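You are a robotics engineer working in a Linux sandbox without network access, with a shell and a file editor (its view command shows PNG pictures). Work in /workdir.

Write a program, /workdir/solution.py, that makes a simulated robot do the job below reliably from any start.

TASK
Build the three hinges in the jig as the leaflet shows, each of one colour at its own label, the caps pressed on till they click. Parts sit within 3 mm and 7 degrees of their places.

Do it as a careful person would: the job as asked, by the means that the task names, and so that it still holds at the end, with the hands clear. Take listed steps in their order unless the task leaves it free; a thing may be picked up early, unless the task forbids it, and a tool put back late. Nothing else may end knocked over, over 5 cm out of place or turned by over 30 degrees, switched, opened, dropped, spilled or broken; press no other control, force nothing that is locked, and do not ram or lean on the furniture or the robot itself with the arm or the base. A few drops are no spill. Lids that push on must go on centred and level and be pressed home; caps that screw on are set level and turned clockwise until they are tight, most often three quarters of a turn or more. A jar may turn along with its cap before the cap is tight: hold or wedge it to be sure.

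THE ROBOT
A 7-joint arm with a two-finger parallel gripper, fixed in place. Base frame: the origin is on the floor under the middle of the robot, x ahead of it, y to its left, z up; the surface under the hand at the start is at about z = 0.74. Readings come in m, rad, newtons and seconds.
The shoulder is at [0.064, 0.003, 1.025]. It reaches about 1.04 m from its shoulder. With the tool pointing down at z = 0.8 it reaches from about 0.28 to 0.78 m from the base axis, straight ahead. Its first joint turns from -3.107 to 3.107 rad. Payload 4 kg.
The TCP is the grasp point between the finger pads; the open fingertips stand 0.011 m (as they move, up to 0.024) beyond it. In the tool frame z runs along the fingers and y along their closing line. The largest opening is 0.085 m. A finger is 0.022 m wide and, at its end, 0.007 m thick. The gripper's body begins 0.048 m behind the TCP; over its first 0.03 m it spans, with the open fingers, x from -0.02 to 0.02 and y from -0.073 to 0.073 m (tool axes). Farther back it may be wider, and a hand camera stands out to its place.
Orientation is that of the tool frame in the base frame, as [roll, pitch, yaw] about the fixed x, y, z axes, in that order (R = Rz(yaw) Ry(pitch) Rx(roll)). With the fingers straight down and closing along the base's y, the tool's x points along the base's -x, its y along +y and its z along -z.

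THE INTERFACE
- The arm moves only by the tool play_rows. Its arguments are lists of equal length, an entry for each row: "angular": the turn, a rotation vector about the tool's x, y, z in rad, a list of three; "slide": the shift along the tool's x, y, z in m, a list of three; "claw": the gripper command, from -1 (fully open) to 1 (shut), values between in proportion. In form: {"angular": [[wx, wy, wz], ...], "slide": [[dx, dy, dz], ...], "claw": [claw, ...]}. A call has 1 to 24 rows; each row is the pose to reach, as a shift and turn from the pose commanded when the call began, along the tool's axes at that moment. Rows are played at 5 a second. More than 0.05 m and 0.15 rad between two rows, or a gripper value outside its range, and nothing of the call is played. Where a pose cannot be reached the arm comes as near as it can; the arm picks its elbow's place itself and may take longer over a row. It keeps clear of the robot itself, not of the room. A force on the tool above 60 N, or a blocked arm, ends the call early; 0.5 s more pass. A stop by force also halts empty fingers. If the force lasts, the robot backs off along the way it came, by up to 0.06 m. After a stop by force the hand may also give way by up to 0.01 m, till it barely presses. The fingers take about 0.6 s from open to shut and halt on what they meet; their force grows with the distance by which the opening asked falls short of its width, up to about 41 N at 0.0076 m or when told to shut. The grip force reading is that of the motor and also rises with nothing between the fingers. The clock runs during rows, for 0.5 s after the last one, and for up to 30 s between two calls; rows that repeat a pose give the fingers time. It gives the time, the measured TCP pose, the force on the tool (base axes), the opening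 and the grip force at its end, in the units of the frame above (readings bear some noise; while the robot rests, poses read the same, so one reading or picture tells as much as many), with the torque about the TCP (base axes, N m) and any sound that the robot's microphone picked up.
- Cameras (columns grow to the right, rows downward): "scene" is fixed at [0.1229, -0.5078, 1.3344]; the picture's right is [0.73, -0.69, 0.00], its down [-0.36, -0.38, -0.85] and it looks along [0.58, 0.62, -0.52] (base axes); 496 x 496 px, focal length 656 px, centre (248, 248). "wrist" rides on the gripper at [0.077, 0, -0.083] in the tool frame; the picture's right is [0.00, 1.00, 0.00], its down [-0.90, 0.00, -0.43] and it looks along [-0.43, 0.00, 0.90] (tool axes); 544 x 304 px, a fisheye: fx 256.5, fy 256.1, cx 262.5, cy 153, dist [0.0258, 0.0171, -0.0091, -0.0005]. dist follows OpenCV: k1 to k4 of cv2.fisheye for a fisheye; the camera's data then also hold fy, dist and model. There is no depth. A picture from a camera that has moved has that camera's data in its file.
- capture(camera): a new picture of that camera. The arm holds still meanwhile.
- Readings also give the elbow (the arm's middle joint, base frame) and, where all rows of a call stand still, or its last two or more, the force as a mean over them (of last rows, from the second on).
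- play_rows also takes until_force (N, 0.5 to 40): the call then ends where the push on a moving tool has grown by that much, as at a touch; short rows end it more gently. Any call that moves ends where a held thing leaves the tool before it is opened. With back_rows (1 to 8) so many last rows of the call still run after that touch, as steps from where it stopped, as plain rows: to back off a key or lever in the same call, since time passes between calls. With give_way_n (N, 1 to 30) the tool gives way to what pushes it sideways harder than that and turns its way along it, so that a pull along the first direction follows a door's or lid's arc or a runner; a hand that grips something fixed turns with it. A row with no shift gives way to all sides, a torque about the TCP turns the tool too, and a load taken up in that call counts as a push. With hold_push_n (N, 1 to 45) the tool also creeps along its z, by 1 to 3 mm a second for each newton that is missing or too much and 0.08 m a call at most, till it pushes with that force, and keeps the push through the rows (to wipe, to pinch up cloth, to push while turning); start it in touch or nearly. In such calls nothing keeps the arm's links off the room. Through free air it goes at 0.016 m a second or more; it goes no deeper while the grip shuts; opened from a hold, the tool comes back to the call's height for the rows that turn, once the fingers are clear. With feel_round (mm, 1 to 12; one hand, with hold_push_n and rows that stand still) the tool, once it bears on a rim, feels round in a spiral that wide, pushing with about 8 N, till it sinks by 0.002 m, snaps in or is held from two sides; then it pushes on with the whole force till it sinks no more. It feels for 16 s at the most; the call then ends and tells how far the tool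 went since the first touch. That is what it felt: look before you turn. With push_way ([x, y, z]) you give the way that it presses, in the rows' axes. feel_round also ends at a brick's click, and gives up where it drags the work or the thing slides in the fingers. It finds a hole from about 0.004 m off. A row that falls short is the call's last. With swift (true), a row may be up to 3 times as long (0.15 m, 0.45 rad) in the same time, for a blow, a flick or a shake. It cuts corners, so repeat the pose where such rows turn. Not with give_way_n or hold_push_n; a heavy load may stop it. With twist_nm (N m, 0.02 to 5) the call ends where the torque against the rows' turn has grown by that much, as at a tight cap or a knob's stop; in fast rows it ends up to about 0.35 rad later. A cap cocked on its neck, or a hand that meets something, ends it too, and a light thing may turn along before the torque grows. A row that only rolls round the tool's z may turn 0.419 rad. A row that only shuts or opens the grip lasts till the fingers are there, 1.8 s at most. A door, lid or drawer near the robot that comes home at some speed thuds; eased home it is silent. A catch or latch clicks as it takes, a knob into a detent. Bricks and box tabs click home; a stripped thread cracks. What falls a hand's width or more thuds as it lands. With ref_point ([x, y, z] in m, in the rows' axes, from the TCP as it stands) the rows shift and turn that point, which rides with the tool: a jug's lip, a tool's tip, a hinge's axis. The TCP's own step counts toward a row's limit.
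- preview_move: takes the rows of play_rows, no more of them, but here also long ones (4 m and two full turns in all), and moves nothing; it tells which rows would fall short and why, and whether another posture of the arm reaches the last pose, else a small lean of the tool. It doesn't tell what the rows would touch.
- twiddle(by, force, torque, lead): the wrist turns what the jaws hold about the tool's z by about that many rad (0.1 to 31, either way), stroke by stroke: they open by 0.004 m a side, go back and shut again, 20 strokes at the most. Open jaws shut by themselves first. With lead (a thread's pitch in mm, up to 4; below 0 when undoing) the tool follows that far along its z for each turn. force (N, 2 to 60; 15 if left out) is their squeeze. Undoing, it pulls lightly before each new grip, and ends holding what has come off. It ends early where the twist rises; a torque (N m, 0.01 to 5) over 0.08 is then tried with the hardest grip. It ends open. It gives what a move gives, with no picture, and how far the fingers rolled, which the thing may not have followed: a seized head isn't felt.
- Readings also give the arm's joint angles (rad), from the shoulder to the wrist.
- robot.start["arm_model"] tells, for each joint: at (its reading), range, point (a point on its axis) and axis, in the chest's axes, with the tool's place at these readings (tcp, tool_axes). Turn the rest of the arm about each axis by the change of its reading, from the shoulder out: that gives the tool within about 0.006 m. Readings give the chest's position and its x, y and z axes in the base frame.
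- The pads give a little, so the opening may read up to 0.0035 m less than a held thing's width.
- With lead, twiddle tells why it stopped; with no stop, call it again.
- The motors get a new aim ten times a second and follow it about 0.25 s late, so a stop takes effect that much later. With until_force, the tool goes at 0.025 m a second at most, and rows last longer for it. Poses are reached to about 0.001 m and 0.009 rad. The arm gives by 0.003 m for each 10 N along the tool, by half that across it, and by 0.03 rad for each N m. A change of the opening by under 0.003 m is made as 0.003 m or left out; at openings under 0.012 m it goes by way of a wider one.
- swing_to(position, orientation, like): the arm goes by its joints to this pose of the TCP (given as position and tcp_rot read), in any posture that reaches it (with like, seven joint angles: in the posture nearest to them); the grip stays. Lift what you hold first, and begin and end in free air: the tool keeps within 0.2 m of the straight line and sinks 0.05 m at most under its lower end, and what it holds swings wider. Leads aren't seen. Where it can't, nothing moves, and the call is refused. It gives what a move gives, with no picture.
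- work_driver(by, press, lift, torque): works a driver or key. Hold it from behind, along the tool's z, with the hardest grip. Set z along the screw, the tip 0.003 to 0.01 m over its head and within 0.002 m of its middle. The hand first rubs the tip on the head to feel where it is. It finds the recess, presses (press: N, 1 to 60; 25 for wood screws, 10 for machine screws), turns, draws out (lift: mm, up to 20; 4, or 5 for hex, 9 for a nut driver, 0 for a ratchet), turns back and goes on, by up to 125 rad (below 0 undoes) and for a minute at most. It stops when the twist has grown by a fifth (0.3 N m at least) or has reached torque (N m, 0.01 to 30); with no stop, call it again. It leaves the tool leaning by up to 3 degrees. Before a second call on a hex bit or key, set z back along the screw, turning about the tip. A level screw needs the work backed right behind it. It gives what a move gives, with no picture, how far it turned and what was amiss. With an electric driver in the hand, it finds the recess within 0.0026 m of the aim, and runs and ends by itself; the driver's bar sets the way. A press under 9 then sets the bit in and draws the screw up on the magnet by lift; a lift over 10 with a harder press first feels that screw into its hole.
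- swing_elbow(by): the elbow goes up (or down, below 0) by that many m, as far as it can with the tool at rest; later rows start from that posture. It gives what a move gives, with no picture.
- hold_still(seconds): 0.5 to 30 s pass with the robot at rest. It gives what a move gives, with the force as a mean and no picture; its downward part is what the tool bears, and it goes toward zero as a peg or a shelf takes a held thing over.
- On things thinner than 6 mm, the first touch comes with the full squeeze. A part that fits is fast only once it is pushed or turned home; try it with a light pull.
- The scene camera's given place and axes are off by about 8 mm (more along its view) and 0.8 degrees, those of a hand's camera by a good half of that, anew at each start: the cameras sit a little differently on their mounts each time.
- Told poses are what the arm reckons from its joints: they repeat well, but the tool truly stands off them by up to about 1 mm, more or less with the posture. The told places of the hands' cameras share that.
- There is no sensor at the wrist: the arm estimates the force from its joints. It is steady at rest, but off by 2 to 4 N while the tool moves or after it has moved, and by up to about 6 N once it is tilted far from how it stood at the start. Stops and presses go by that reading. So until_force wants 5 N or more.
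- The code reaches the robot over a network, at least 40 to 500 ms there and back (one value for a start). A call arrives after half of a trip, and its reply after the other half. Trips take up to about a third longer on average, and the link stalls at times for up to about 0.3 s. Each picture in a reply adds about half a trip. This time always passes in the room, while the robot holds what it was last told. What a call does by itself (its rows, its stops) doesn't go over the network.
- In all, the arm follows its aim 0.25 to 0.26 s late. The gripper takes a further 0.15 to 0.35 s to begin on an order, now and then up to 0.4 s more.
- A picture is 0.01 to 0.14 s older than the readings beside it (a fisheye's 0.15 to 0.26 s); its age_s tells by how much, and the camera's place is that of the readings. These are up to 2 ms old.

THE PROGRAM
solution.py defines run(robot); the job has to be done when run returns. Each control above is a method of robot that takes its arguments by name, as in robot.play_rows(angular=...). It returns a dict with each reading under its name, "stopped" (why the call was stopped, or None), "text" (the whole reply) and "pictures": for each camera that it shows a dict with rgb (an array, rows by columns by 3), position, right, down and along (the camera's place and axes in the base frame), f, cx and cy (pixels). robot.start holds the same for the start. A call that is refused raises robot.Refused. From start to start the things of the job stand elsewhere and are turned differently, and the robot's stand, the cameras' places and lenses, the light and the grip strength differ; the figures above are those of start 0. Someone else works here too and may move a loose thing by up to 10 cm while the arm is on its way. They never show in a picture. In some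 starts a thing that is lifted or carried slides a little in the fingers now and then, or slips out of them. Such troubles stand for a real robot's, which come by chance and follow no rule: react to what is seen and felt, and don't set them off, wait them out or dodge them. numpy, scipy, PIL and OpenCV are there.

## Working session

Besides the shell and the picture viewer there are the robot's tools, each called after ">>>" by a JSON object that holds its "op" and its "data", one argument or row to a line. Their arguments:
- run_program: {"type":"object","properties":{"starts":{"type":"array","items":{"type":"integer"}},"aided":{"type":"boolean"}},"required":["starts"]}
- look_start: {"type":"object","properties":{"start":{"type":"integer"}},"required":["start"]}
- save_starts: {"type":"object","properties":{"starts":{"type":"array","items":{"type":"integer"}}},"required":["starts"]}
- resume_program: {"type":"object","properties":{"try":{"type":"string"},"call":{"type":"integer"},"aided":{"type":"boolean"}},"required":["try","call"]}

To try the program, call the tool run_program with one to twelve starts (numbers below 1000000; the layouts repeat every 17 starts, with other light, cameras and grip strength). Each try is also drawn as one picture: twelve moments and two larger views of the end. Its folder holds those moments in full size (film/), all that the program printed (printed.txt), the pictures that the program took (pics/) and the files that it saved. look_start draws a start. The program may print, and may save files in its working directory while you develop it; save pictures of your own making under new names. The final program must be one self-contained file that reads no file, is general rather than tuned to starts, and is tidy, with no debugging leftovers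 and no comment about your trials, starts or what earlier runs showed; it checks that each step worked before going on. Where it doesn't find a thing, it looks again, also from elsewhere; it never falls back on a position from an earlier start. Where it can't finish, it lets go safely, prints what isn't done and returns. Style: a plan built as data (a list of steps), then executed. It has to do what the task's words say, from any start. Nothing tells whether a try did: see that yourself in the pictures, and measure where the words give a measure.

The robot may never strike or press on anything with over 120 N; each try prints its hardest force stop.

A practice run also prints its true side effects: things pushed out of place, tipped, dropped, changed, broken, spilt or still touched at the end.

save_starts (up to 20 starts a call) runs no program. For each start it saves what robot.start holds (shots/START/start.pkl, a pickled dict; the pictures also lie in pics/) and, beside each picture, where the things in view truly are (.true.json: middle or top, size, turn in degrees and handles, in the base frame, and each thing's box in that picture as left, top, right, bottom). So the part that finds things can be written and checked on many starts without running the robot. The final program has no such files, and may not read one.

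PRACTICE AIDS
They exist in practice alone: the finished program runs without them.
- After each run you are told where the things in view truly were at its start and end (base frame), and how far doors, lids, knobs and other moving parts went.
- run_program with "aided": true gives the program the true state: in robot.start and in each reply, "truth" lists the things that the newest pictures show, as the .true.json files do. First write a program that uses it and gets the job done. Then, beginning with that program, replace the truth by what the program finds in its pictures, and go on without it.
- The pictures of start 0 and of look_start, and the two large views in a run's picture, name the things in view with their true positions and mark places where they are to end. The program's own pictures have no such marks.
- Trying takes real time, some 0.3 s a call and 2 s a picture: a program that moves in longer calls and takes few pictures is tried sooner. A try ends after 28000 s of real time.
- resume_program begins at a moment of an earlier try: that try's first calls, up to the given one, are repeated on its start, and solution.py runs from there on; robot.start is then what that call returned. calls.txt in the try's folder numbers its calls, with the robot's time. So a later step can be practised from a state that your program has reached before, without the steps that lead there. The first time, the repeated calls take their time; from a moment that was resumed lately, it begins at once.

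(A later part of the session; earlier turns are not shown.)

```bash
cd /workdir && cat src/e_bench.py
```

```text
# ---------------------------------------------------------------- the bench

HINGES = range(len(POCKETS))
COLOURED = LEAVES + ('cap',)
# The share of its edges that has to show. Shiny round parts mirror the floor and show few.
LEAST_SHARE = {'square leaf': 0.33, 'round leaf': 0.33, 'pin': 0.29, 'washer': 0.4, 'cap': 0.2, 'cap holder': 0.5}
LEAFLET_LEAN = turn('x', -0.47)
CLUTTER_HEIGHT = 35.0

# A place is where a part is let go: how deep it goes in, and into or onto which host.
Place = namedtuple('Place', 'pose depth host', defaults=(0.0, None))
# Where each kind of part sits over the floor of its pocket, how far it slides to
# get there, on which kind of part, and from how high above that it is let go.
Seat = namedtuple('Seat', 'pose depth host drop')
SEATS = {
    'square leaf': Seat(shift(), 12.0, None, 0.0),
    'pin': Seat(shift(z=14), 22.0, 'square leaf', 0.0),
    'washer': Seat(shift(z=36), 31.0, 'pin', 3.5),
    'round leaf': Seat(shift(z=41) @ turn('z', PI), 26.0, 'pin', 0.0),
    'cap': Seat(shift(z=70.3), 6.7, 'round leaf', 0.0),
}


def is_blue(colours, grey):
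    red, _, blue = np.moveaxis(colours / grey, -1, 0)
    return blue > 1.35 * red


def is_green(colours, grey):
    red, green, blue = np.moveaxis(colours / grey, -1, 0)
    return green > 1.17 * np.maximum(red, blue)


def is_upright(thing):
    return thing.pose[2, 2] > math.cos(0.05)


def end_over_end(thing):
    middle = shift(z=thing.own_shape.middle[2])
    return thing.pose @ middle @ turn('x', PI) @ inv(middle)


def overlap(a, b):
    apart = norm(a.middle - b.middle)
    return apart < a.shape.radius + b.shape.radius and (
        apart < 11 or (a.distance(b.points()) < -0.3).mean() + (b.distance(a.points()) < -0.3).mean() > 0.04)


class Bench:
    """What is known of the things on the table."""

    def __init__(self):
        self.board = self.jig = self.backdrop = self.leaflet = None
        self.parts, self.holders, self.swatches, self.clutter = [], [], [], np.zeros((0, 3))
        self.grey = None    # the colour of the table, which tells the cast of the pictures
        self.hints = []     # places that are worth a close look
        self.misses = []    # parts that the hand could not take where they seemed to be

    @property
    def slabs(self):
        return [slab for slab in (self.board, self.jig) if slab]

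    @property
    def labels(self):
        return [Thing('label', self.jig.pose @ pocket) for pocket in POCKETS]

    @property
    def scenery(self):
        return self.slabs[1:] + self.holders + self.parts

    @property
    def floors(self):
        """The heights of the table, the board and the jig."""
        return self.board.pose[2, 3] + np.array([-BOARD_THICKNESS, 0, JIG_HEIGHT])

    def floor(self, points):
        """The height of the floor under each of the points."""
        over = [(abs(moved(inv(slab.pose), points)[:, :2]) < slab.shape.bounds.high[:2]).all(1) for slab in self.slabs]
        return self.floors[np.sum(over, 0)]

    def ground(self, point):
        return point * (1, 1, 0) + self.floor(point[None]) * UP

    def placed(self, kind, hinge):
        return next((part for part in self.parts if part.placed and (part.kind, part.hinge) == (kind, hinge)), None)

    def seat(self, kind, hinge):
        """The place of a part on its hinge, if that is ready for it."""
        seat = SEATS[kind]
        host = self.placed(seat.host, hinge) if seat.host else self.jig
        if host is None or self.placed(kind, hinge):
            return None
        where = shift(z=seat.drop) @ self.jig.pose @ POCKETS[hinge] @ seat.pose
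        if seat.host:
            where[:2, 3] = moved(host.pose, host.shape.bounds.high[2] * UP)[:2]
        return Place(where, seat.depth - seat.drop, host)

    def remove(self, part):
        """The part is taken away; its holder stays."""
        self.parts.remove(part)
        if part.holder:
            self.holders.append(part.bare_holder())
        part.holder = False

    def add(self, part, where, host):
        part.pose, part.holder = where, host in self.holders
        self.parts.append(part)
        if part.holder:
            self.holders.remove(host)

    def loose(self, kind, hinge):
        """The next part for a hinge. One that has left its holder goes first, as it may be in the way."""
        parts = [part for part in self.parts if part.kind == kind and not part.placed and part.hinge in (None, hinge)]
        return min(parts, key=lambda part: (part.hinge is None, part.holder), default=None)

    def doubt(self, part):
        """The part counts as unknown till it has had a close look."""
        self.parts.remove(part)
        self.hints.append(part.middle)

    def miss(self, part):
        self.doubt(part)
        self.misses.append(part)

    def chart(self, views, margin, spacing):
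        return Chart(views, self.board.pose, *self.board.shape.bounds.high[:2] + margin, spacing)

    def find_board(self, chart):
        """The board's frame has x along it and y away from the robot."""
        height = self.jig.pose[2, 3] if self.jig else TABLE_HEIGHT + BOARD_THICKNESS
        colours, seen = chart.blend(height)
        blueness = (colours[..., 2] + 1) / (colours[..., 0] + 1)
        self.grey = np.median(colours[seen & (blueness <= np.median(blueness[seen]))], 0) + 1
        where, length, width = chart.rectangle(seen & is_blue(colours, self.grey), height)
        if width < 100:
            raise Trouble('the board is not in sight')
        if where[:2, 1] @ where[:2, 3] < 0:
            where = where @ turn('z', PI)
        slab = Box((-length / 2, length / 2), (-width / 2, width / 2), (-BOARD_THICKNESS, 0))
        self.board = Thing('board', where, shape=Shape([slab], spacing=20))
        # Till the leaflet is seen, the hand keeps away from the back of the board.
        self.leaflet = Thing('leaflet', where @ shift(0, width / 2 + 15, -BOARD_THICKNESS) @ LEAFLET_LEAN)

    def spot_jig(self, views):
        """The rough pose of the jig, which may be the wrong way round."""
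        chart = self.chart(views, 20, 2)
        colours, seen = chart.blend(self.floors[2])
        where, length, _ = chart.rectangle(seen & is_green(colours, self.grey), self.floors[2])
        if not 270 < length < 330:
            raise Trouble('the jig is not in sight')
        return where @ shift(z=-JIG_HEIGHT)

    def find_jig(self, rough, views):
        """Fits the jig to each view alone, and then together with the camera's mount, which it returns."""
        trials = []
        for where in yaws(rough, 2):
            singles = [Thing('jig', where) for _ in views]
            for jig, view in zip(singles, views):
                align(jig, [view], [], (18, 18, 0, 0, 0, 0))
                fit([jig], [view], [], LEVEL, (6, 5, 4, 3, 2, 1.5))
            rows = np.vstack([np.c_[np.eye(3), -view.camera[:3, :3]] for view in views])
            place, offset = np.linalg.lstsq(rows, np.ravel([jig.pose[:3, 3] for jig in singles]), None)[0].reshape(2, 3)
            jig = Thing('jig', pose(singles[0].pose[:3, :3], place))
            tried = [View(view.picture, shift(*offset), WIDEST, 6) for view in views]
            mount = shift(*offset) @ fit([jig], tried, [], LEVEL, (7, 6, 5, 4, 3, 2, 2, 1.5, 1.5), calibrate=True)
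            trials.append(([evidence(jig, [view], []).share for view in tried], jig, mount))
        shares, jig, mount = max(trials, key=lambda trial: sum(trial[0]))
        if min(shares) < 0.45:
            raise Trouble('the jig does not show clearly')
        self.jig = jig
        return mount

    def read_labels(self, views):
        swatch = lattice(np.arange(-18, 0, 2), np.arange(-29, -18, 2), [POCKET_DEPTH])
        patches = [moved(label.pose, swatch) for label in self.labels]
        self.swatches = [paint(points, best_views(points[0], views, 4)) for points in patches]
        self.backdrop = Backdrop(self.jig, views)

    def find_surroundings(self, views):
        """Finds the leaflet, and marks whatever else stands on the table as clutter."""
        chart = self.chart(views, 150, 3)
        colours, seen = chart.blend(self.floors[0])
        local = moved(inv(self.board.pose), chart.places)
        beside, behind = (local[..., :2] - self.board.shape.bounds.high[:2]).transpose(2, 0, 1)
        outside = (abs(local[..., :2]) - self.board.shape.bounds.high[:2]).max(2)
        off_board = seen & (outside > 8)
        tint = np.log((colours + 1) / (np.median(colours[off_board & (outside < 50)], 0) + 1))
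        bright = off_board & (tint[..., 0] > 0.27)
        odd = ndimage.binary_opening(bright | off_board & (np.ptp(tint, axis=2) > 0.3), iterations=2)
        self.clutter = chart.places[::3, ::3][odd[::3, ::3]] + self.floors[0] * UP

        sheet = chart.largest(bright & (behind > 0) & (behind < 110) & (outside == behind))
        if len(sheet):
            x, y, _ = moved(inv(self.board.pose), sheet).T
            left, right = sheet[(y + 0.12 * x).argmin()], sheet[(y - 0.12 * x).argmin()]
            foot = shift(*(left + right) / 2 + self.floors[0] * UP) @ turn('z', bearing(right - left))
            leaflet = Thing('leaflet', foot @ LEAFLET_LEAN)
            fit([leaflet], views, [], (6, 6, 0.01, 0.03, 1e-4, 0.05), (6, 4, 3, 2, 1.5), foot)
            if norm(right - left) > 300 and angle_between(foot[:3, 0], self.board.pose[:3, 0]) < 0.15:
                self.leaflet = leaflet

    def mute(self, views):
        """Readies views for a search."""
        for view in views:
            view.mute(self.backdrop)

    def besides(self, thing):
        return [other for other in self.scenery if other is not thing]

    def blots(self, thing, views):
        others = [other for other in self.holders + self.parts if norm(other.middle - thing.middle) > 11]
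        return [Blot(view, thing.middle, others, self.slabs) for view in views]

    def refine(self, thing, views):
        """Fits a thing that rests on its floor. The yaw of a lying cap shows best in its silhouette."""
        if thing.kind == 'cap' and not is_upright(thing):
            fit_silhouette(thing, self.blots(thing, views))
        else:
            fit([thing], views, self.scenery, RESTING)

    def settle(self, part, views):
        """Fits a part that may lean. If it all but stands, or lies level, or touches the floor, it does so."""
        fit([part], views, self.scenery, FREE, (8, 6, 5, 4, 3, 3, 2, 2, 1.5, 1.5))
        axis, middle = part.pose[:3, 2], shift(*part.middle)
        for way in [UP] + [unit(axis * (1, 1, 0))] * (part.kind == 'pin'):
            if angle_between(axis, way) < 0.1:
                part.pose = middle @ twist(np.r_[0, 0, 0, np.cross(axis, way)]) @ inv(middle) @ part.pose
        gap = (part.points()[:, 2] - self.floor(part.points())).min()
        if abs(gap) < 3:
            part.pose = shift(z=-gap) @ part.pose

    def judge(self, thing, views):
        """The evidence for a thing, less what an empty holder or a long straight edge would explain."""
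        found = evidence(thing, views, self.scenery)
        if thing.holder:
            bare = evidence(thing.bare_holder(), views, self.besides(thing))
            if bare.share > 0.6 and bare.weight > found.weight:
                return Evidence(0.0, 0.0)
        if thing.kind == 'cap':
            match = blot_match(thing, self.blots(thing, views))
            return Evidence(found.share + match - 0.7, found.weight + 200 * (match - 0.92))
        if thing.kind == 'pin' and abs(thing.pose[2, 2]) < 0.5:
            beyond = [Thing('pin', thing.pose @ shift(z=z)) for z in (-50, 50)]
            echo = max(0, *[evidence(other, views, self.scenery).share for other in beyond])
            return Evidence(found.share - echo, found.weight * (1 - echo / max(found.share, 0.1)))
        return found

    def lacks(self, kind, holder=False):
        """Whether one more thing of the kind, and its holder too, can be on the bench."""
        kinds = [thing.kind for thing in self.parts + self.holders]
        kinds += [part.kind + ' holder' for part in self.parts if part.holder]
        return all(kinds.count(name) < len(HINGES) for name in [kind] + [kind + ' holder'] * holder)

    @property
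    def complete(self):
        return not any(map(self.lacks, SEATS))

    def is_vacant(self, thing):
        """Whether there is room for one more such thing where it is."""
        x, y, _ = moved(inv(self.leaflet.pose), thing.middle)
        if not self.lacks(thing.kind, thing.holder and not thing.host):
            return False
        if abs(x) < self.leaflet.shape.bounds.high[0] and y > -8:
            return False
        if sum(miss.kind == thing.kind and norm(miss.middle - thing.middle) < 5 for miss in self.misses) > 2:
            return False
        cocked_in = {'pin': 'pin holder', 'washer': 'washer holder'}.get(thing.kind)
        others = [other for other in self.holders + self.parts if other.kind != cocked_in]
        return bool(thing.host) or (self.jig.distance(thing.points()).min() > -2.5
                                    and not any(overlap(thing, other) for other in others))

    def is_plausible(self, thing, views):
        """Notes the thing's paint, and tells whether it has room and is not just a patch of the floor."""
        if not self.is_vacant(thing):
            return False
        thing.paint = paint(upper_side(thing), best_views(thing.middle, views, 4))
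        mirrors_floor = thing.kind == 'pin' and thing.looks is not SLIM_PIN
        return mirrors_floor or not (is_blue(thing.paint, self.grey) or is_green(thing.paint, self.grey))

    def resting(self, chart):
        """Guesses at the things that are lacking, in each way of resting, at the likeliest places of the chart."""
        guesses = []
        for rest in RESTS:
            floors = self.floors[1:2] if rest.holder else self.floors
            for floor in floors if self.lacks(rest.kind, rest.holder) else ():
                shape = Thing(rest.kind, rest.pose, rest.holder).looks
                things = (Thing(rest.kind, where, rest.holder)
                          for where in chart.matches(shape, rest.pose, floor, rest.level, rest.turns))
                guesses += itertools.islice((thing for thing in things if self.is_vacant(thing)
                                             and (self.floor(thing.points()) == floor).mean() > 0.3), 14)
        for thing in guesses:
            self.refine(thing, best_views(thing.middle, chart.views, 4))
        return guesses

    def fallen_caps(self, place, floors, views):
        """Guesses at a cap near the place: by its silhouette, and about the best of those by its edges."""
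        def resting_at(middle, floor, where):
            return Thing('cap', shift(*(middle - moved(where, SHAPES['cap'].middle))[:2], floor) @ where)

        guesses = [(floor, resting_at(place, floor, where)) for floor in floors for where in CAP_RESTS]
        for (_, thing), reach in itertools.product(guesses, (16, 4)):
            fit_silhouette(thing, self.blots(thing, views), reach)
        floor, best = max(guesses, key=lambda guess: self.judge(guess[1], views).weight)
        turned = [resting_at(best.middle, floor, yaw @ where) for yaw in yaws(shift(), 14) for where in CAP_RESTS[1:4]]
        for thing in turned:
            fit([thing], views, self.scenery, (2, 2, 0.01, 1e-4, 1e-4, 0.2), (4, 3, 2, 1.5))
        return [thing for _, thing in guesses] + turned

    def leaning(self, kind, place, views):
        """Guesses at a part that lies in any way near the place."""
        xs = np.arange(-24, 25, 3)
        floors = np.unique(self.floor(place + 1.8 * lattice(xs, xs, [0])))
        if kind == 'cap':
            return self.fallen_caps(place, floors, views)
        heights = np.add.outer(floors, [0] if kind in LEAVES else [0, 6, 12]).ravel()
        spots, known = place * (1, 1, 0) + lattice(xs, xs, heights), self.holders + self.parts + self.labels
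        guesses = search_around(kind, spots, views, known, 40)
        for thing in guesses:
            self.settle(thing, views)
        return guesses

    def perched(self, kind, place, views):
        """Guesses at a part that has dropped into a holder or onto its seat near the place."""
        guesses = [Thing(kind, holder.pose, True, host=holder) for holder in self.holders if holder.kind == kind + ' holder']
        for seat in filter(None, (self.seat(kind, hinge) for hinge in HINGES)):
            poses = yaws(shift(z=-SEATS[kind].drop) @ seat.pose, 24 if kind == 'round leaf' else 1)
            guesses += [Thing(kind, where, host=seat.host) for where in poses]
        guesses = [thing for thing in guesses if norm((thing.middle - place)[:2]) < 30]
        for thing in guesses:
            fit([thing], views, self.scenery, (0.4, 0.4, 0.5, 0.01, 0.01, 0.15), (4, 3, 2, 1.5), thing.pose)
        return self.ranked(guesses, views, 1.4)[:1]

    def match_labels(self, new):
        """Gives a new part and the other loose ones of its kind the hinges whose labels they match, if they all do."""
        loose = [part for part in self.parts if part.kind == new.kind and not part.placed] + [new]
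        free = [hinge for hinge in HINGES if not self.placed(new.kind, hinge)]
        gaps = {hinges: [colour_gap(part.paint, self.swatches[hinge]) for part, hinge in zip(loose, hinges)]
                for hinges in itertools.permutations(free, len(loose))}
        best = min(gaps, key=lambda hinges: sum(gaps[hinges]))
        if max(gaps[best]) > 1.0:
            return False
        for part, hinge in zip(loose, best):
            part.hinge = hinge
        return True

    def ranked(self, things, views, strictness=1.0):
        """The things that the views bear out, the best attested first."""
        verdicts = [(self.judge(thing, best_views(thing.middle, views, 4)), thing) for thing in things]
        return [thing for found, thing in sorted(verdicts, key=lambda verdict: -verdict[0].weight)
                if found.share > strictness * LEAST_SHARE[thing.kind]]

    def accept(self, thing, views):
        if self.is_plausible(thing, views) and (thing.kind not in COLOURED or self.match_labels(thing)):
            (self.parts if thing.kind in SEATS else self.holders).append(thing)
            self.holders = [holder for holder in self.holders if holder is not thing.host]

    def hint_at(self, guesses, views):
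        """Hints at the first few places where guesses are left over. On the plain board, faint ones count too."""
        guesses = list(filter(self.is_vacant, guesses))
        on_board = [thing for thing in guesses if self.board.distance(thing.middle[None]) < 45]
        limit = len(self.hints) + 4
        for thing in self.ranked(guesses, views) + self.ranked(on_board, views, 0.6):
            if len(self.hints) < limit and all(norm((thing.middle - hint)[:2]) > 25 for hint in self.hints):
                self.hints.append(thing.middle)

    def is_ambiguous(self, part, views):
        """Whether a leaf might as well be one of the other kind. From above they look much alike."""
        if part.kind not in LEAVES:
            return False
        views, twin = best_views(part.middle, views, 4), Thing(LEAVES[part.kind == LEAVES[0]], part.pose)
        found, rival = (evidence(thing, views, self.besides(part)) for thing in (part, twin))
        return found.share < rival.share or found.weight < rival.weight + 12

    def find_parts(self, views, margin):
        """Takes the parts that clearly stand upright as found, and hints at the others."""
        self.mute(views)
        guesses = self.resting(self.chart(views, margin, 1.3))
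        for thing in self.ranked(guesses, views):
            self.accept(thing, views)
        for part in list(self.parts):
            if not is_upright(part) or not self.ranked([part], views, 1.2) or self.is_ambiguous(part, views):
                self.doubt(part)
        self.hint_at(guesses, views)

    def recheck(self, views):
        """Forgets the loose parts that no longer show in their places."""
        loose = [part for part in self.parts if not part.placed]
        self.parts = [part for part in self.parts if part.placed] + self.ranked(loose, views)

    def changes(self, views, earlier):
        """The places where something has come since the earlier views, the plainest first."""
        chart = self.chart([view.news(before, self.holders + self.parts) for view, before in zip(views, earlier)], 150, 2)
        scores = cv2.GaussianBlur(chart.blend(self.floors[1] + 10)[0][..., 0], (0, 0), 5)
        return [chart.places[peak] for peak in peaks(scores, 21, 0.004)]

    def recognise(self, place, views):
        """Takes the part that close views show at a place as found. If it lies to one side, that is a new hint."""
        self.mute(views)
        guesses, perched = self.resting(Chart(views, shift(*place), 45, 45)), []
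        for kind in filter(self.lacks, SEATS):
            guesses += self.leaning(kind, place, views)
            perched += self.perched(kind, place, views)
        guesses = self.ranked(filter(self.is_vacant, guesses), views)[:12]
        guesses += [Thing(thing.kind, end_over_end(thing)) for thing in guesses if thing.kind in LEAVES]
        guesses = [thing for thing in guesses if thing.kind == 'cap' or self.judge(thing, views).weight > 15]
        for thing in perched + self.ranked(guesses, views, 1.3):
            if thing.host or norm((thing.middle - place)[:2]) < 18:
                self.accept(thing, views)
            elif thing.kind in SEATS and self.is_plausible(thing, views):
                self.hints.insert(0, thing.middle)
                return
```

```bash
cd /workdir && cat src/d_vision.py
```

```text
# ---------------------------------------------------------------- pictures

FAINT = 4.0     # grey levels per pixel of an edge that is only just told from grain


def sample(image, pixels, mode=cv2.INTER_LINEAR):
    """The image's values at an array of (column, row) places."""
    places = pixels.astype(np.float32).reshape(len(pixels), -1, 2)
    return cv2.remap(image, places, None, mode).reshape(*pixels.shape[:-1], -1)


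def edge_field(image):
    """The direction across the edges, doubled, with a length near 1 on clear ones."""
    across, down = (cv2.Sobel(image, cv2.CV_32F, *order, scale=1 / 8) for order in ((1, 0), (0, 1)))
    aa, dd, ad = (across ** 2).sum(2), (down ** 2).sum(2), (across * down).sum(2)
    around = 0.5 * (aa + dd + cv2.GaussianBlur(aa + dd, (0, 0), 1.5))
    return np.dstack([aa - dd, 2 * ad]) / (around + FAINT ** 2)[..., None]


def doubled(normals):
    x, y = normals.T
    return np.c_[x * x - y * y, 2 * x * y]


class Thing:
    """Something on the bench. A part in its holder is seen together with it."""

    def __init__(self, kind, where, holder=False, shape=None, host=None):
        self.kind, self.pose, self.holder, self.own_shape = kind, where, holder, shape or SHAPES[kind]
        self.host, self.paint, self.hinge, self.placed = host, None, None, False

    @property
    def shape(self):
        return IN_HOLDER[self.kind] if self.holder else self.own_shape

    @property
    def looks(self):
        """The shape as pictures show it. The flanks of a fallen pin mirror the floor."""
        return SLIM_PIN if self.kind == 'pin' and abs(self.pose[2, 2]) < 0.8 else self.shape

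    @property
    def middle(self):
        return moved(self.pose, self.shape.middle)

    def bare_holder(self):
        return Thing(self.kind + ' holder', self.pose)

    def points(self):
        return moved(self.pose, self.shape.skin)

    def distance(self, points):
        return self.shape.distance(moved(inv(self.pose), points))

    def hides(self, points, eye, swell=-0.06):
        inverse = inv(self.pose)
        return self.shape.hides(moved(inverse, points), moved(inverse, eye), swell)


class View:
    """A picture, with the places of the camera and the hand that go with it."""

    def __init__(self, picture, mount=np.eye(4), opening=None, doubt=1.5):
        self.picture, self.doubt = picture, doubt
        self.image = cv2.GaussianBlur(picture['rgb'].astype(np.float32), (0, 0), 0.6)
        self.field = edge_field(self.image)
        self.muted, self.backdrop = np.zeros(self.field.shape[:2], np.uint8), None
        axes = np.array([picture[name] for name in ('right', 'down', 'along')]).T
        told = pose(Rotation.from_matrix(axes).as_matrix(), 1e3 * np.array(picture['position']))
        self.tool, self.camera = told @ inv(CAMERA), told @ mount
        self.hand = opening is not None and Thing('hand', self.tool, shape=Shape(fingers(opening), spacing=20))

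    @property
    def eye(self):
        return self.camera[:3, 3]

    def pixels(self, points):
        lens = self.picture
        x, y, z = ((points - self.eye) @ self.camera[:3, :3]).T
        off_axis = np.hypot(x, y) + 1e-9
        angle = np.minimum(np.arctan2(off_axis, z), 1.3)
        spread_out = angle * np.polyval([*lens['dist'][::-1], 1], angle ** 2) if 'dist' in lens else np.tan(angle)
        scale = spread_out / off_axis
        return np.c_[lens['cx'] + lens['f'] * scale * x, lens['cy'] + lens.get('fy', lens['f']) * scale * y]

    def sees(self, points):
        pixels = self.pixels(points)
        seen = ((pixels > 4) & (pixels < np.array(self.image.shape[1::-1]) - 5)).all(1)
        if self.hand:
            seen &= unit(points - self.eye) @ self.camera[:3, 2] > 0.6
            seen[seen] = ~self.hand.hides(points[seen], self.eye, self.doubt)
        return seen

    def trace(self, thing, scenery):
        """The thing's visible edges: points, pixels, normals, and pixels across per mm of shift."""
        edges = moved_edge(thing.pose, thing.looks.edges(moved(inv(thing.pose), self.eye)))
        edges = edges[self.sees(edges[:, :3])]
        sight = unit(thing.middle - self.eye)
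        for other in scenery:
            aside = norm(np.cross(other.middle - self.eye, sight))
            if other is not thing and aside < other.shape.radius + thing.shape.radius:
                edges = edges[~other.hides(edges[:, :3], self.eye)]
        points = edges[:, :3]
        pixels = self.pixels(points)
        slopes = np.stack([self.pixels(points + 0.1 * axis) - pixels for axis in np.eye(3)], -1) / 0.1
        along = np.einsum('nij,nj->ni', slopes, edges[:, 3:])
        normals = unit(along)[:, ::-1] * (-1, 1)
        clear = norm(along, axis=1) > 0.25 * norm(slopes, axis=(1, 2))
        return points[clear], pixels[clear], normals[clear], np.einsum('ni,nij->nj', normals, slopes)[clear]

    def nearest_edges(self, pixels, normals, span):
        """How far along each normal the likeliest edge lies, and how clear it is (0..1)."""
        steps = np.arange(-span - 1, span + 1.01, 0.5)
        places = pixels[:, None] + normals[:, None] * steps[:, None]
        sideways = normals[:, None, ::-1] * (-1, 1)
        profile = sum(sample(self.image, places + k * sideways, cv2.INTER_CUBIC) for k in (-0.8, 0, 0.8)) / 3
        slope = norm(profile[:, 2:] - profile[:, :-2], axis=2)
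        before, here, after, steps = slope[:, :-2], slope[:, 1:-1], slope[:, 2:], steps[2:-2]
        appeal = ((here > before) & (here >= after)) * np.sqrt(here) * np.exp(-(steps / span) ** 2)
        best = np.arange(len(pixels)), appeal.argmax(1)
        before, here, after, found = before[best], here[best], after[best], appeal[best] > 0
        offsets = steps[best[1]] + found * 0.25 * (before - after) / np.minimum(before - 2 * here + after, -1e-6)
        return offsets, found * here ** 2 / (here ** 2 + (1.5 * FAINT) ** 2)

    def agreement(self, pixels, normals):
        """How well the picture shows edges with these normals at these pixels (-1..1)."""
        return np.clip((sample(self.field, pixels) * doubled(normals)).sum(-1), -1, 1)

    def cover(self, things):
        """A mask of the pixels that the things take up."""
        mask = np.zeros_like(self.muted)
        for thing in things:
            cv2.fillConvexPoly(mask, cv2.convexHull(self.pixels(thing.points()).round().astype(np.int32)), 1)
        return cv2.dilate(mask, np.ones((5, 5)))

    def mute(self, backdrop):
        """From now on, the jig's own edges and the print on its labels are no evidence of a part."""
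        columns, rows = self.trace(backdrop.jig, [])[1].round().astype(int).T
        edges = np.zeros_like(self.muted)
        edges[rows, columns] = 1
        self.muted, self.backdrop = cv2.dilate(edges, np.ones((5, 5))), backdrop

    def unexplained(self, things):
        """The edge field, blanked where the things are."""
        return self.field * (self.cover(things) | self.muted == 0)[..., None]

    def news(self, earlier, things):
        """A view of the edges that neither the things nor an earlier view from the same place account for."""
        points = moved(self.camera, lattice((-150, 0, 150), (-100, 0, 100), [280]))
        warp, _ = cv2.estimateAffine2D(earlier.pixels(points), self.pixels(points), method=cv2.LMEDS)
        before = cv2.warpAffine(norm(earlier.field, axis=2), warp, self.field.shape[1::-1])
        news = copy.copy(self)
        news.image = np.maximum(norm(self.unexplained(things), axis=2) - cv2.dilate(before, np.ones((3, 3))) - 0.2, 0)
        return news


# ---------------------------------------------------------------- fitting
# How far a fit may go: shifts along, then turns about, the axes of a frame.

RESTING = (6, 6, 0.01, 1e-4, 1e-4, 0.2)
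LEVEL = (6, 6, 6, 1e-4, 1e-4, 0.2)
FREE = (6, 6, 6, 0.3, 0.3, 0.3)
MOUNT_PLAY = (5, 5, 5, 0.01, 0.01, 0.01)
Evidence = namedtuple('Evidence', 'share weight')


def levers(points, slopes, frame):
    """Pixels across the edges for each shift and turn of the points in a frame."""
    return np.c_[slopes @ frame[:3, :3], np.cross(points - frame[:3, 3], slopes) @ frame[:3, :3]]


def fit(things, views, scenery, freedom, spans=(3, 2, 1.5, 1.5), frame=None, calibrate=False):
    """Moves the things, and when calibrating the camera on its mount, till the edges match.

    Returns the change of the mount.
    """
    frames = [shift(*thing.middle) if frame is None else frame for thing in things]
    starts, cameras = [thing.pose for thing in things], [view.camera for view in views]
    stiffness = np.r_[np.tile(freedom, len(things)), MOUNT_PLAY if calibrate else [1e-9] * 6] ** -2.0
    state = np.zeros(len(stiffness))
    for span in spans:
        system, pull = np.diag(stiffness), -stiffness * state
        for (i, thing), view in itertools.product(enumerate(things), views):
            points, pixels, normals, slopes = view.trace(thing, scenery)
            if len(points) < 8:
                continue
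            offsets, clearness = view.nearest_edges(pixels, normals, span)
            weights = 3 * clearness / (1 + (offsets / (0.45 * span)) ** 2) ** 2
            weights[points[:, 2] < thing.points()[:, 2].min() + 1] *= 0.2    # shadows blur the foot
            rows = np.c_[levers(points, slopes, frames[i]), -levers(points, slopes, view.camera)]
            index = np.r_[6 * i:6 * i + 6, -6:0]
            system[np.ix_(index, index)] += rows.T @ (rows * weights[:, None])
            pull[index] += rows.T @ (weights * offsets)
        state += np.linalg.solve(system, pull)
        for i, thing in enumerate(things):
            thing.pose = frames[i] @ twist(state[6 * i:6 * i + 6]) @ inv(frames[i]) @ starts[i]
        for view, camera in zip(views, cameras):
            view.camera = camera @ twist(state[-6:])
    return twist(state[-6:])


def align(thing, views, scenery, ranges, frame=None):
    """Tries a grid of shifts and turns, one range for each of the six, and keeps the best."""
    frame = shift(*thing.middle) if frame is None else frame
    steps = [np.linspace(-size, size, 2 * math.ceil(size / grain) + 1)
             for size, grain in zip(ranges, [0.9] * 3 + [0.045] * 3)]
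    trials = np.array(list(itertools.product(*steps)))
    scores = -0.04 * ((trials / np.maximum(ranges, 1e-9)) ** 2).sum(1)
    for view in views:
        points, pixels, normals, slopes = view.trace(thing, scenery)
        if len(points) >= 8:
            across = trials @ levers(points, slopes, frame).T
            scores += view.agreement(pixels + normals * across[..., None], normals).mean(1)
    thing.pose = frame @ twist(trials[scores.argmax()]) @ inv(frame) @ thing.pose


def evidence(thing, views, scenery):
    """The share of the thing's edges that the pictures bear out, and its weight in mm of edge."""
    marks = []
    for view in views:
        points, pixels, normals, slopes = view.trace(thing, scenery)
        if view.backdrop and len(points):
            muted = view.muted[tuple(pixels.round().astype(int).T[::-1])] > 0
            counted = ~muted & ~view.backdrop.explains(points, slopes, view.eye)
            pixels, normals = pixels[counted], normals[counted]
        if len(pixels) >= 8:
            offsets, clearness = view.nearest_edges(pixels, normals, 1.5)
            marks.append(view.agreement(pixels, normals) * (clearness > 0) * np.exp(-(offsets / 1.1) ** 2))
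    if not marks:
        return Evidence(0.0, 0.0)
    share = np.concatenate(marks).mean()
    return Evidence(share, (share - 0.22) * thing.shape.spacing * np.mean([len(m) for m in marks]))


def tints(colours):
    """Mainly the hue, which shadows and glints leave alone."""
    logs = np.log(colours + 12)
    return logs - 0.85 * logs.mean(-1, keepdims=True)


class Blot:
    """What stands out from the floors around a place, by its tint, its hue alone or its brightness."""

    def __init__(self, view, place, others, slabs):
        self.eye, sight, xs = view.eye, place - view.eye, np.linspace(-34, 34, 47)
        points = moved(shift(*place + 0.8 * sight) @ facing(sight), lattice(xs, xs, [0]))    # well behind the floors
        points = points[view.sees(points)]
        for other in others:
            if norm(np.cross(other.middle - place, unit(sight))) < other.shape.radius + 35:
                points = points[~other.hides(points, view.eye, 1.5)]
        floors, swollen = (np.max([level * slab.hides(points, view.eye, swell) for level, slab in enumerate(slabs, 1)], 0)
                           for swell in (-1.2, 1.2))
        plain = (floors == swollen) & (np.bincount(floors)[floors] > 150)
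        self.points, floors = points[plain], floors[plain]
        if len(self.points):
            seen = tints(sample(view.image, view.pixels(self.points)))
            if view.backdrop:
                seen -= view.backdrop.print_behind(self.points, view.eye)
            for floor in set(floors):
                seen[floors == floor] -= np.median(seen[floors == floor], 0)
            light = seen.mean(1)
            cues = np.c_[norm(seen, axis=1), norm(seen - light[:, None], axis=1), np.maximum(light, 0)]
            cues = np.minimum(cues, np.percentile(cues, 92, axis=0))
            self.cues = np.linalg.qr(cues - cues.mean(0))[0]

    def match(self, thing):
        """The correlation of the thing's silhouette with the mix of the cues that suits it best."""
        inside = thing.hides(self.points, self.eye, -0.5)
        return norm(unit(inside - inside.mean()) @ self.cues) if 50 < inside.sum() < len(inside) - 50 else 0.0


def blot_match(thing, blots):
    return np.mean([blot.match(thing) for blot in blots] or [0.0])


def fit_silhouette(thing, blots, reach=0):
    """Turns and shifts a cap on its floor till it covers the blots best."""
    def stepped(x, y, yaw):
        other, middle = copy.copy(thing), moved(thing.pose, CAP_BALL * UP)
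        other.pose = shift(x, y) @ shift(*middle) @ turn('z', yaw) @ shift(*-middle) @ thing.pose
        return other

    all_round = [(0, 0, yaw) for yaw in np.linspace(0, 2 * PI, 18, endpoint=False)]
    rounds = [lattice(np.arange(-reach, reach + 1, 4), np.arange(-reach, reach + 1, 4), [0]), all_round]
    rounds += [np.outer((0, -size, size), axis)
               for size in (2, 1.2, 1, 0.6, 0.4, 0.3, 0.2) for axis in np.diag([1, 1, 0.13])]
    for steps in rounds:
        thing.pose = max((stepped(*step) for step in steps), key=lambda other: blot_match(other, blots)).pose


def best_views(point, views, count):
    """The nearest views that show the point."""
    return sorted((view for view in views if view.sees(point[None])[0]), key=lambda view: norm(view.eye - point))[:count]


def paint(points, views, scenery=()):
    """The typical red, green and blue of the points."""
    colours = [np.zeros((1, 3))]
    for view in views:
        seen = points[view.sees(points)]
        for thing in scenery:
            seen = seen[~thing.hides(seen, view.eye)]
        if len(seen):
            colours.append(sample(view.image, view.pixels(seen)))
    return np.median(np.vstack(colours), 0) + 1


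def colour_gap(a, b):
    """How unlike two colours are; the hue counts for more than the brightness."""
    ratio = np.log(a / b)
    return ratio.mean() ** 2 + (ratio[0] - ratio[2]) ** 2


def upper_side(thing):
    """Points on the thing as it is seen from above, away from its outline."""
    radius = thing.shape.radius
    xs = np.arange(-radius, radius, 1.0)
    starts = thing.middle + lattice(xs, xs, [100])
    local, down = moved(inv(thing.pose), starts), np.tile(-thing.pose[2, :3], (len(starts), 1))
    spans = [solid.span(local, down, 0) for solid in thing.own_shape.solids]
    depth = np.min([np.where(leave > enter, enter, np.inf) for enter, leave in spans], 0)
    inside = ndimage.binary_erosion(np.isfinite(depth).reshape(len(xs), -1), iterations=2).ravel()
    return starts[inside] - np.outer(depth[inside], UP)


# ---------------------------------------------------------------- searching

class Chart:
    """The pictures redrawn from straight above, over a rectangle of the bench."""

    def __init__(self, views, frame, half_length, half_width, spacing=1.3):
        self.views, self.frame, self.spacing = views, pose(frame[:3, :3], frame[:3, 3] * (1, 1, 0)), spacing
        xs, ys = np.arange(-half_length, half_length, spacing), np.arange(-half_width, half_width, spacing)
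        self.places = moved(self.frame, lattice(xs, ys, [0])).reshape(len(xs), len(ys), 3).swapaxes(0, 1)
        self.fields = {}

    def blend(self, height, transform=np.asarray):
        """A mean of the pictures at this height that favours those from above, and where there is one."""
        coarse = cv2.resize(self.places, None, fx=1 / 6, fy=1 / 6, interpolation=cv2.INTER_AREA) + height * UP
        points, blank = coarse.reshape(-1, 3), np.zeros(self.places.shape, np.float32)
        total, weights = transform(blank), blank[..., :1] + 1e-9
        for view in self.views:
            weight = view.sees(points) * np.maximum(unit(view.eye - points)[:, 2], 0) ** 12
            if weight.any():
                pixels = view.pixels(self.places.reshape(-1, 3) + height * UP).reshape(*self.places.shape[:2], 2)
                weight = cv2.resize(weight.reshape(coarse.shape[:2]), pixels.shape[1::-1])[..., None]
                total, weights = total + weight * transform(sample(view.image, pixels)), weights + weight
        return (total / weights).astype(np.float32), weights[..., 0] > 1e-7

    def largest(self, mask):
        """The places that make up the largest patch of the mask."""
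        labels, _ = ndimage.label(ndimage.binary_closing(ndimage.binary_opening(mask, iterations=2), iterations=2))
        return self.places[(labels > 0) & (labels == np.bincount(labels[labels > 0], minlength=1).argmax())]

    def rectangle(self, mask, height):
        """The pose, length and width of the largest patch of the mask."""
        places = self.largest(mask)
        if not len(places):
            return shift(), 0, 0
        (x, y), (length, width), degrees = cv2.minAreaRect(places[:, :2].astype(np.float32))
        yaw = math.radians(degrees) + (PI / 2 if length < width else 0)
        return shift(x, y, height) @ turn('z', yaw), max(length, width), min(length, width)

    def matches(self, shape, rest, floor, level, turns):
        """Poses at which the shape's outline, level mm above the floor, shows, the clearest first."""
        height = 4 * round((floor + level) / 4)
        if height not in self.fields:
            self.fields[height] = cv2.GaussianBlur(self.blend(height, edge_field)[0], (0, 0), 0.6)
        middle = moved(rest, shape.middle) * (1, 1, 0)
        rest = shift(*-middle) @ rest
        edges = moved_edge(rest, shape.edges(moved(inv(rest), 280 * UP)))
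        edges = edges[(abs(edges[:, 2] - level) < 5.5) & (abs(edges[:, 5]) < 0.6)]
        reach = math.ceil(norm(edges[:, :2], axis=1).max() / self.spacing) + 1
        field = cv2.copyMakeBorder(self.fields[height], *[reach] * 4, cv2.BORDER_CONSTANT)
        best, best_yaws = np.zeros((2, *self.places.shape[:2]))
        for yaw in np.linspace(0, 2 * PI, turns, endpoint=False):
            edge = moved_edge(turn('z', yaw), edges)
            columns, rows = np.round(edge[:, :2] / self.spacing).astype(int).T + reach
            template = np.zeros((2 * reach + 1, 2 * reach + 1, 2), np.float32)
            np.add.at(template, (rows, columns), -doubled(unit(edge[:, 3:5])) / len(edge))
            score = cv2.matchTemplate(field, template, cv2.TM_CCORR)
            best_yaws[score > best], best = yaw, np.maximum(score, best)
        return [shift(*self.places[peak] + floor * UP) @ pose(self.frame[:3, :3]) @ turn('z', best_yaws[peak]) @ rest
                for peak in peaks(best, 11, 0.35)]


class Backdrop:
    """The top of the jig as it looks with nothing on it."""

    def __init__(self, jig, views):
        self.jig, self.height = jig, jig.pose[2, 3] + JIG_HEIGHT
        self.chart = Chart(views, jig.pose, *jig.shape.bounds.high[:2], 0.5)
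        colours = self.chart.blend(self.height)[0]
        self.field, self.print = edge_field(colours), tints(colours) - np.median(tints(colours), (0, 1))

    def behind(self, points, eye):
        """The pixels of the chart at which the lines of sight through the points end."""
        ends = eye + (points - eye) * (self.height - eye[2]) / (points - eye)[:, 2:]
        return (ends - self.chart.places[0, 0])[:, :2] @ self.chart.frame[:2, :2] / self.chart.spacing

    def print_behind(self, points, eye):
        return sample(self.print, self.behind(points, eye))

    def explains(self, points, slopes, eye):
        """Which of some edges lie along an edge of the print."""
        normals = unit(slopes[:, :2] @ self.chart.frame[:2, :2])
        places = self.behind(points, eye)[:, None] + normals[:, None] * np.array([[-1.5], [0], [1.5]])
        return (sample(self.field, places) * doubled(normals)[:, None]).sum(-1).max(1) > 0.3


def peaks(scores, size, least):
    """The local maxima of an array, the highest first."""
    found = np.argwhere((scores == ndimage.maximum_filter(scores, size)) & (scores > least))
    return sorted(map(tuple, found), key=lambda peak: -scores[peak])


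def attitudes(kind):
    """Turns that cover the ways in which a part can lie, if its two ends are taken as alike."""
    count, spins = (90, 24) if kind in LEAVES else (250, 1)
    ways = [turn('z', 2.4 * k) @ turn('y', math.acos(1 - k / count)) for k in range(count + 1)]
    return [where for way in ways for where in yaws(way, spins)]


def search_around(kind, spots, views, known, count):
    """Tries a part in every attitude with its lowest point level with each of the spots, and keeps the best."""
    fields = [cv2.GaussianBlur(view.unexplained(known), (0, 0), 2.2) for view in views]
    shape, centre, trials = SHAPES[kind], spots.mean(0), []
    for attitude in attitudes(kind):
        thing = Thing(kind, shift(*centre) @ attitude @ shift(*-shape.middle))
        lift = (centre[2] - thing.points()[:, 2].min()) * UP
        thing.pose, scores = shift(*lift) @ thing.pose, np.zeros(len(spots))
        for view, field in zip(views, fields):
            edges = moved_edge(thing.pose, thing.looks.edges(moved(inv(thing.pose), view.eye)))[::2]
            pixels, offsets = view.pixels(edges[:, :3]), view.pixels(spots + lift) - view.pixels(thing.middle[None])
            along = unit(view.pixels(edges[:, :3] + edges[:, 3:]) - pixels)
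            scores -= sample(field, pixels + offsets[:, None]).reshape(len(spots), -1) @ doubled(along).ravel() / len(edges) ** 0.7
        thing.pose = shift(*spots[scores.argmax()] - centre) @ thing.pose
        trials.append((scores.max(), thing))
    return [thing for _, thing in sorted(trials, key=lambda trial: -trial[0])[:count]]
```

```bash
cd /workdir && cat dev/mc.py dev/mc2.py; dev/py dev/mc2.py pin cap
```

```text
"random resting poses of a dropped part: does the planner find a move?"
from p1 import *
import main
def bench_for(run,kind,hinge):
    L=LOG(run);o=[o for o in L if o.get('tag')=='state' and tuple(o['step'])==(kind,hinge)][0];return restore(o['state'])
def dropped(b,part,rng):
    rests=[r.pose for r in RESTS if r.kind==part.kind and not r.holder and (r.pose[2,2]<.5 or part.kind=='washer' or rng.random()<.15)]
    src=part.middle;seat=b.seat(part.kind,part.hinge or 0) or b.seat(part.kind,1) or b.seat(part.kind,2);dst=seat.pose[:3,3]
    b.remove(part);obs=b.scenery
    def ok(t): 
        P=t.points();return all(o.distance(P).min()>-0.05 and t.distance(o.points()).min()>-0.05 for o in obs if norm(o.middle-t.middle)<o.shape.radius+t.shape.radius)
    while True:
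        xy=src+(dst-src)*rng.choice([0,rng.uniform(0,.9)])+rng.normal(0,22,3);fl=b.floor(xy[None])[0]
        r=rests[rng.integers(len(rests))];m=moved(r,part.own_shape.middle)*(1,1,0)
        t=Thing(part.kind,shift(*xy[:2],fl)@turn('z',rng.uniform(0,7))@shift(*-m)@r)
        if rng.random()<.5 and part.kind in LEAVES and r[2,2]<.5: t.pose=end_over_end(t)
        if not ok(t) or (b.floor(t.points())!=fl).mean()>.3 or (t.points()[:,2]<b.floor(t.points())-.5).any(): continue
        way=np.cross(t.pose[:3,2],UP)*rng.choice([-1,1]) if part.kind=='pin' else unit(rng.normal(0,1,3)*(1,1,0))
        for _ in range(int(rng.uniform(0,60 if part.kind in('pin','cap') else 15))):
            u=Thing(t.kind,shift(*way)@t.pose)
            if not ok(u) or (b.floor(u.points())!=fl).mean()>.3 or (u.points()[:,2]<b.floor(u.points())-.5).any(): break
            t=u
        part.pose=t.pose;b.parts.append(part);return part
RUNS=['020_start100','020_start101','020_start106','020_start149','021_start182','021_start171','019_start108','019_start115']
def cases_mc(kind,count,seed=0):
    rng=np.random.default_rng(seed)
    for run in RUNS:
        S={h:pickle.dumps(bench_for(run,kind,h)) for h in HINGES}
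        for k in range(count):
            h=k%3;b=pickle.loads(S[h]);p=b.loose(kind,h)
            if p is None: continue
            p.hinge=h;p=dropped(b,p,rng);B=Builder(R(int(run[9:])));B.bench=b
            yield run,B,p,b.seat(kind,h)
if __name__=='__main__':
  for kind in sys.argv[2:]:
    bad=[];n=0;ms=[]
    for run,B,p,seat in cases_mc(kind,int(sys.argv[1])):
        n+=1;t0=time.time();m=plan_move(B.arm,B.bench,p,seat);ms.append(time.time()-t0)
        if not m.grasp: bad.append((run,B.bench,p,seat))
    pickle.dump(bad,open('/workdir/tmp/bad_%s.pkl'%kind,'wb'));print(kind,n,'no move',len(bad),[r[0][9:] for r in bad],"time",np.percentile(ms,[50,90,100]),flush=True)
from mc import *
def picture(b,p,size=90,sc=2):
    im=np.full((2*size*sc,2*size*sc,3),255,np.uint8)
    for t,col in [(b.board,(200,200,255)),(b.jig,(0,160,0))]+[(h,(120,120,120)) for h in b.holders]+[(q,(0,0,0)) for q in b.parts if q is not p]+[(p,(255,0,0))]:
        P=t.points() if t not in b.slabs else moved(t.pose,t.shape.bounds.edges(None,1)[:,:3])
        for q in ((P-p.middle)[:,:2]+size)*sc: cv2.circle(im,(int(q[0]),int(2*size*sc-q[1])),1,col,-1)
    cv2.rectangle(im,(0,0),im.shape[:2],(0,0,0));return im
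def starts(B,p,margin=0,limit=100000):
    pl=Planner(B.arm,B.bench,p,0,6);st=pl.start
    idx=np.random.default_rng(0).permutation(np.flatnonzero(np.isfinite(st.bounds.min(1))))[:limit]
    return [i for i in idx if st.best(i)[1] is not None and pl.fits_in_hand(pl.grasps[i])]
if __name__=='__main__':
    ims=[]
    for kind in sys.argv[1:]:
        for run,b,p,seat in pickle.load(open('/workdir/tmp/bad_%s.pkl'%kind,'rb')):
            B=Builder(R(int(run[9:])));B.bench=b;r=[]
            r.append(len(starts(B,p,0,700)))
            main.GAPE=14;im=picture(b,p,60,2);cv2.putText(im,'%s %s'%(run[9:],r),(5,15),0,.5,(0,0,255));ims.append(im)
    ims+=[0*ims[0]]*(-len(ims)%5);cv2.imwrite('/workdir/tmp/a.png',np.vstack([np.hstack(ims[i:i+5]) for i in range(0,len(ims),5)])[...,::-1])
```

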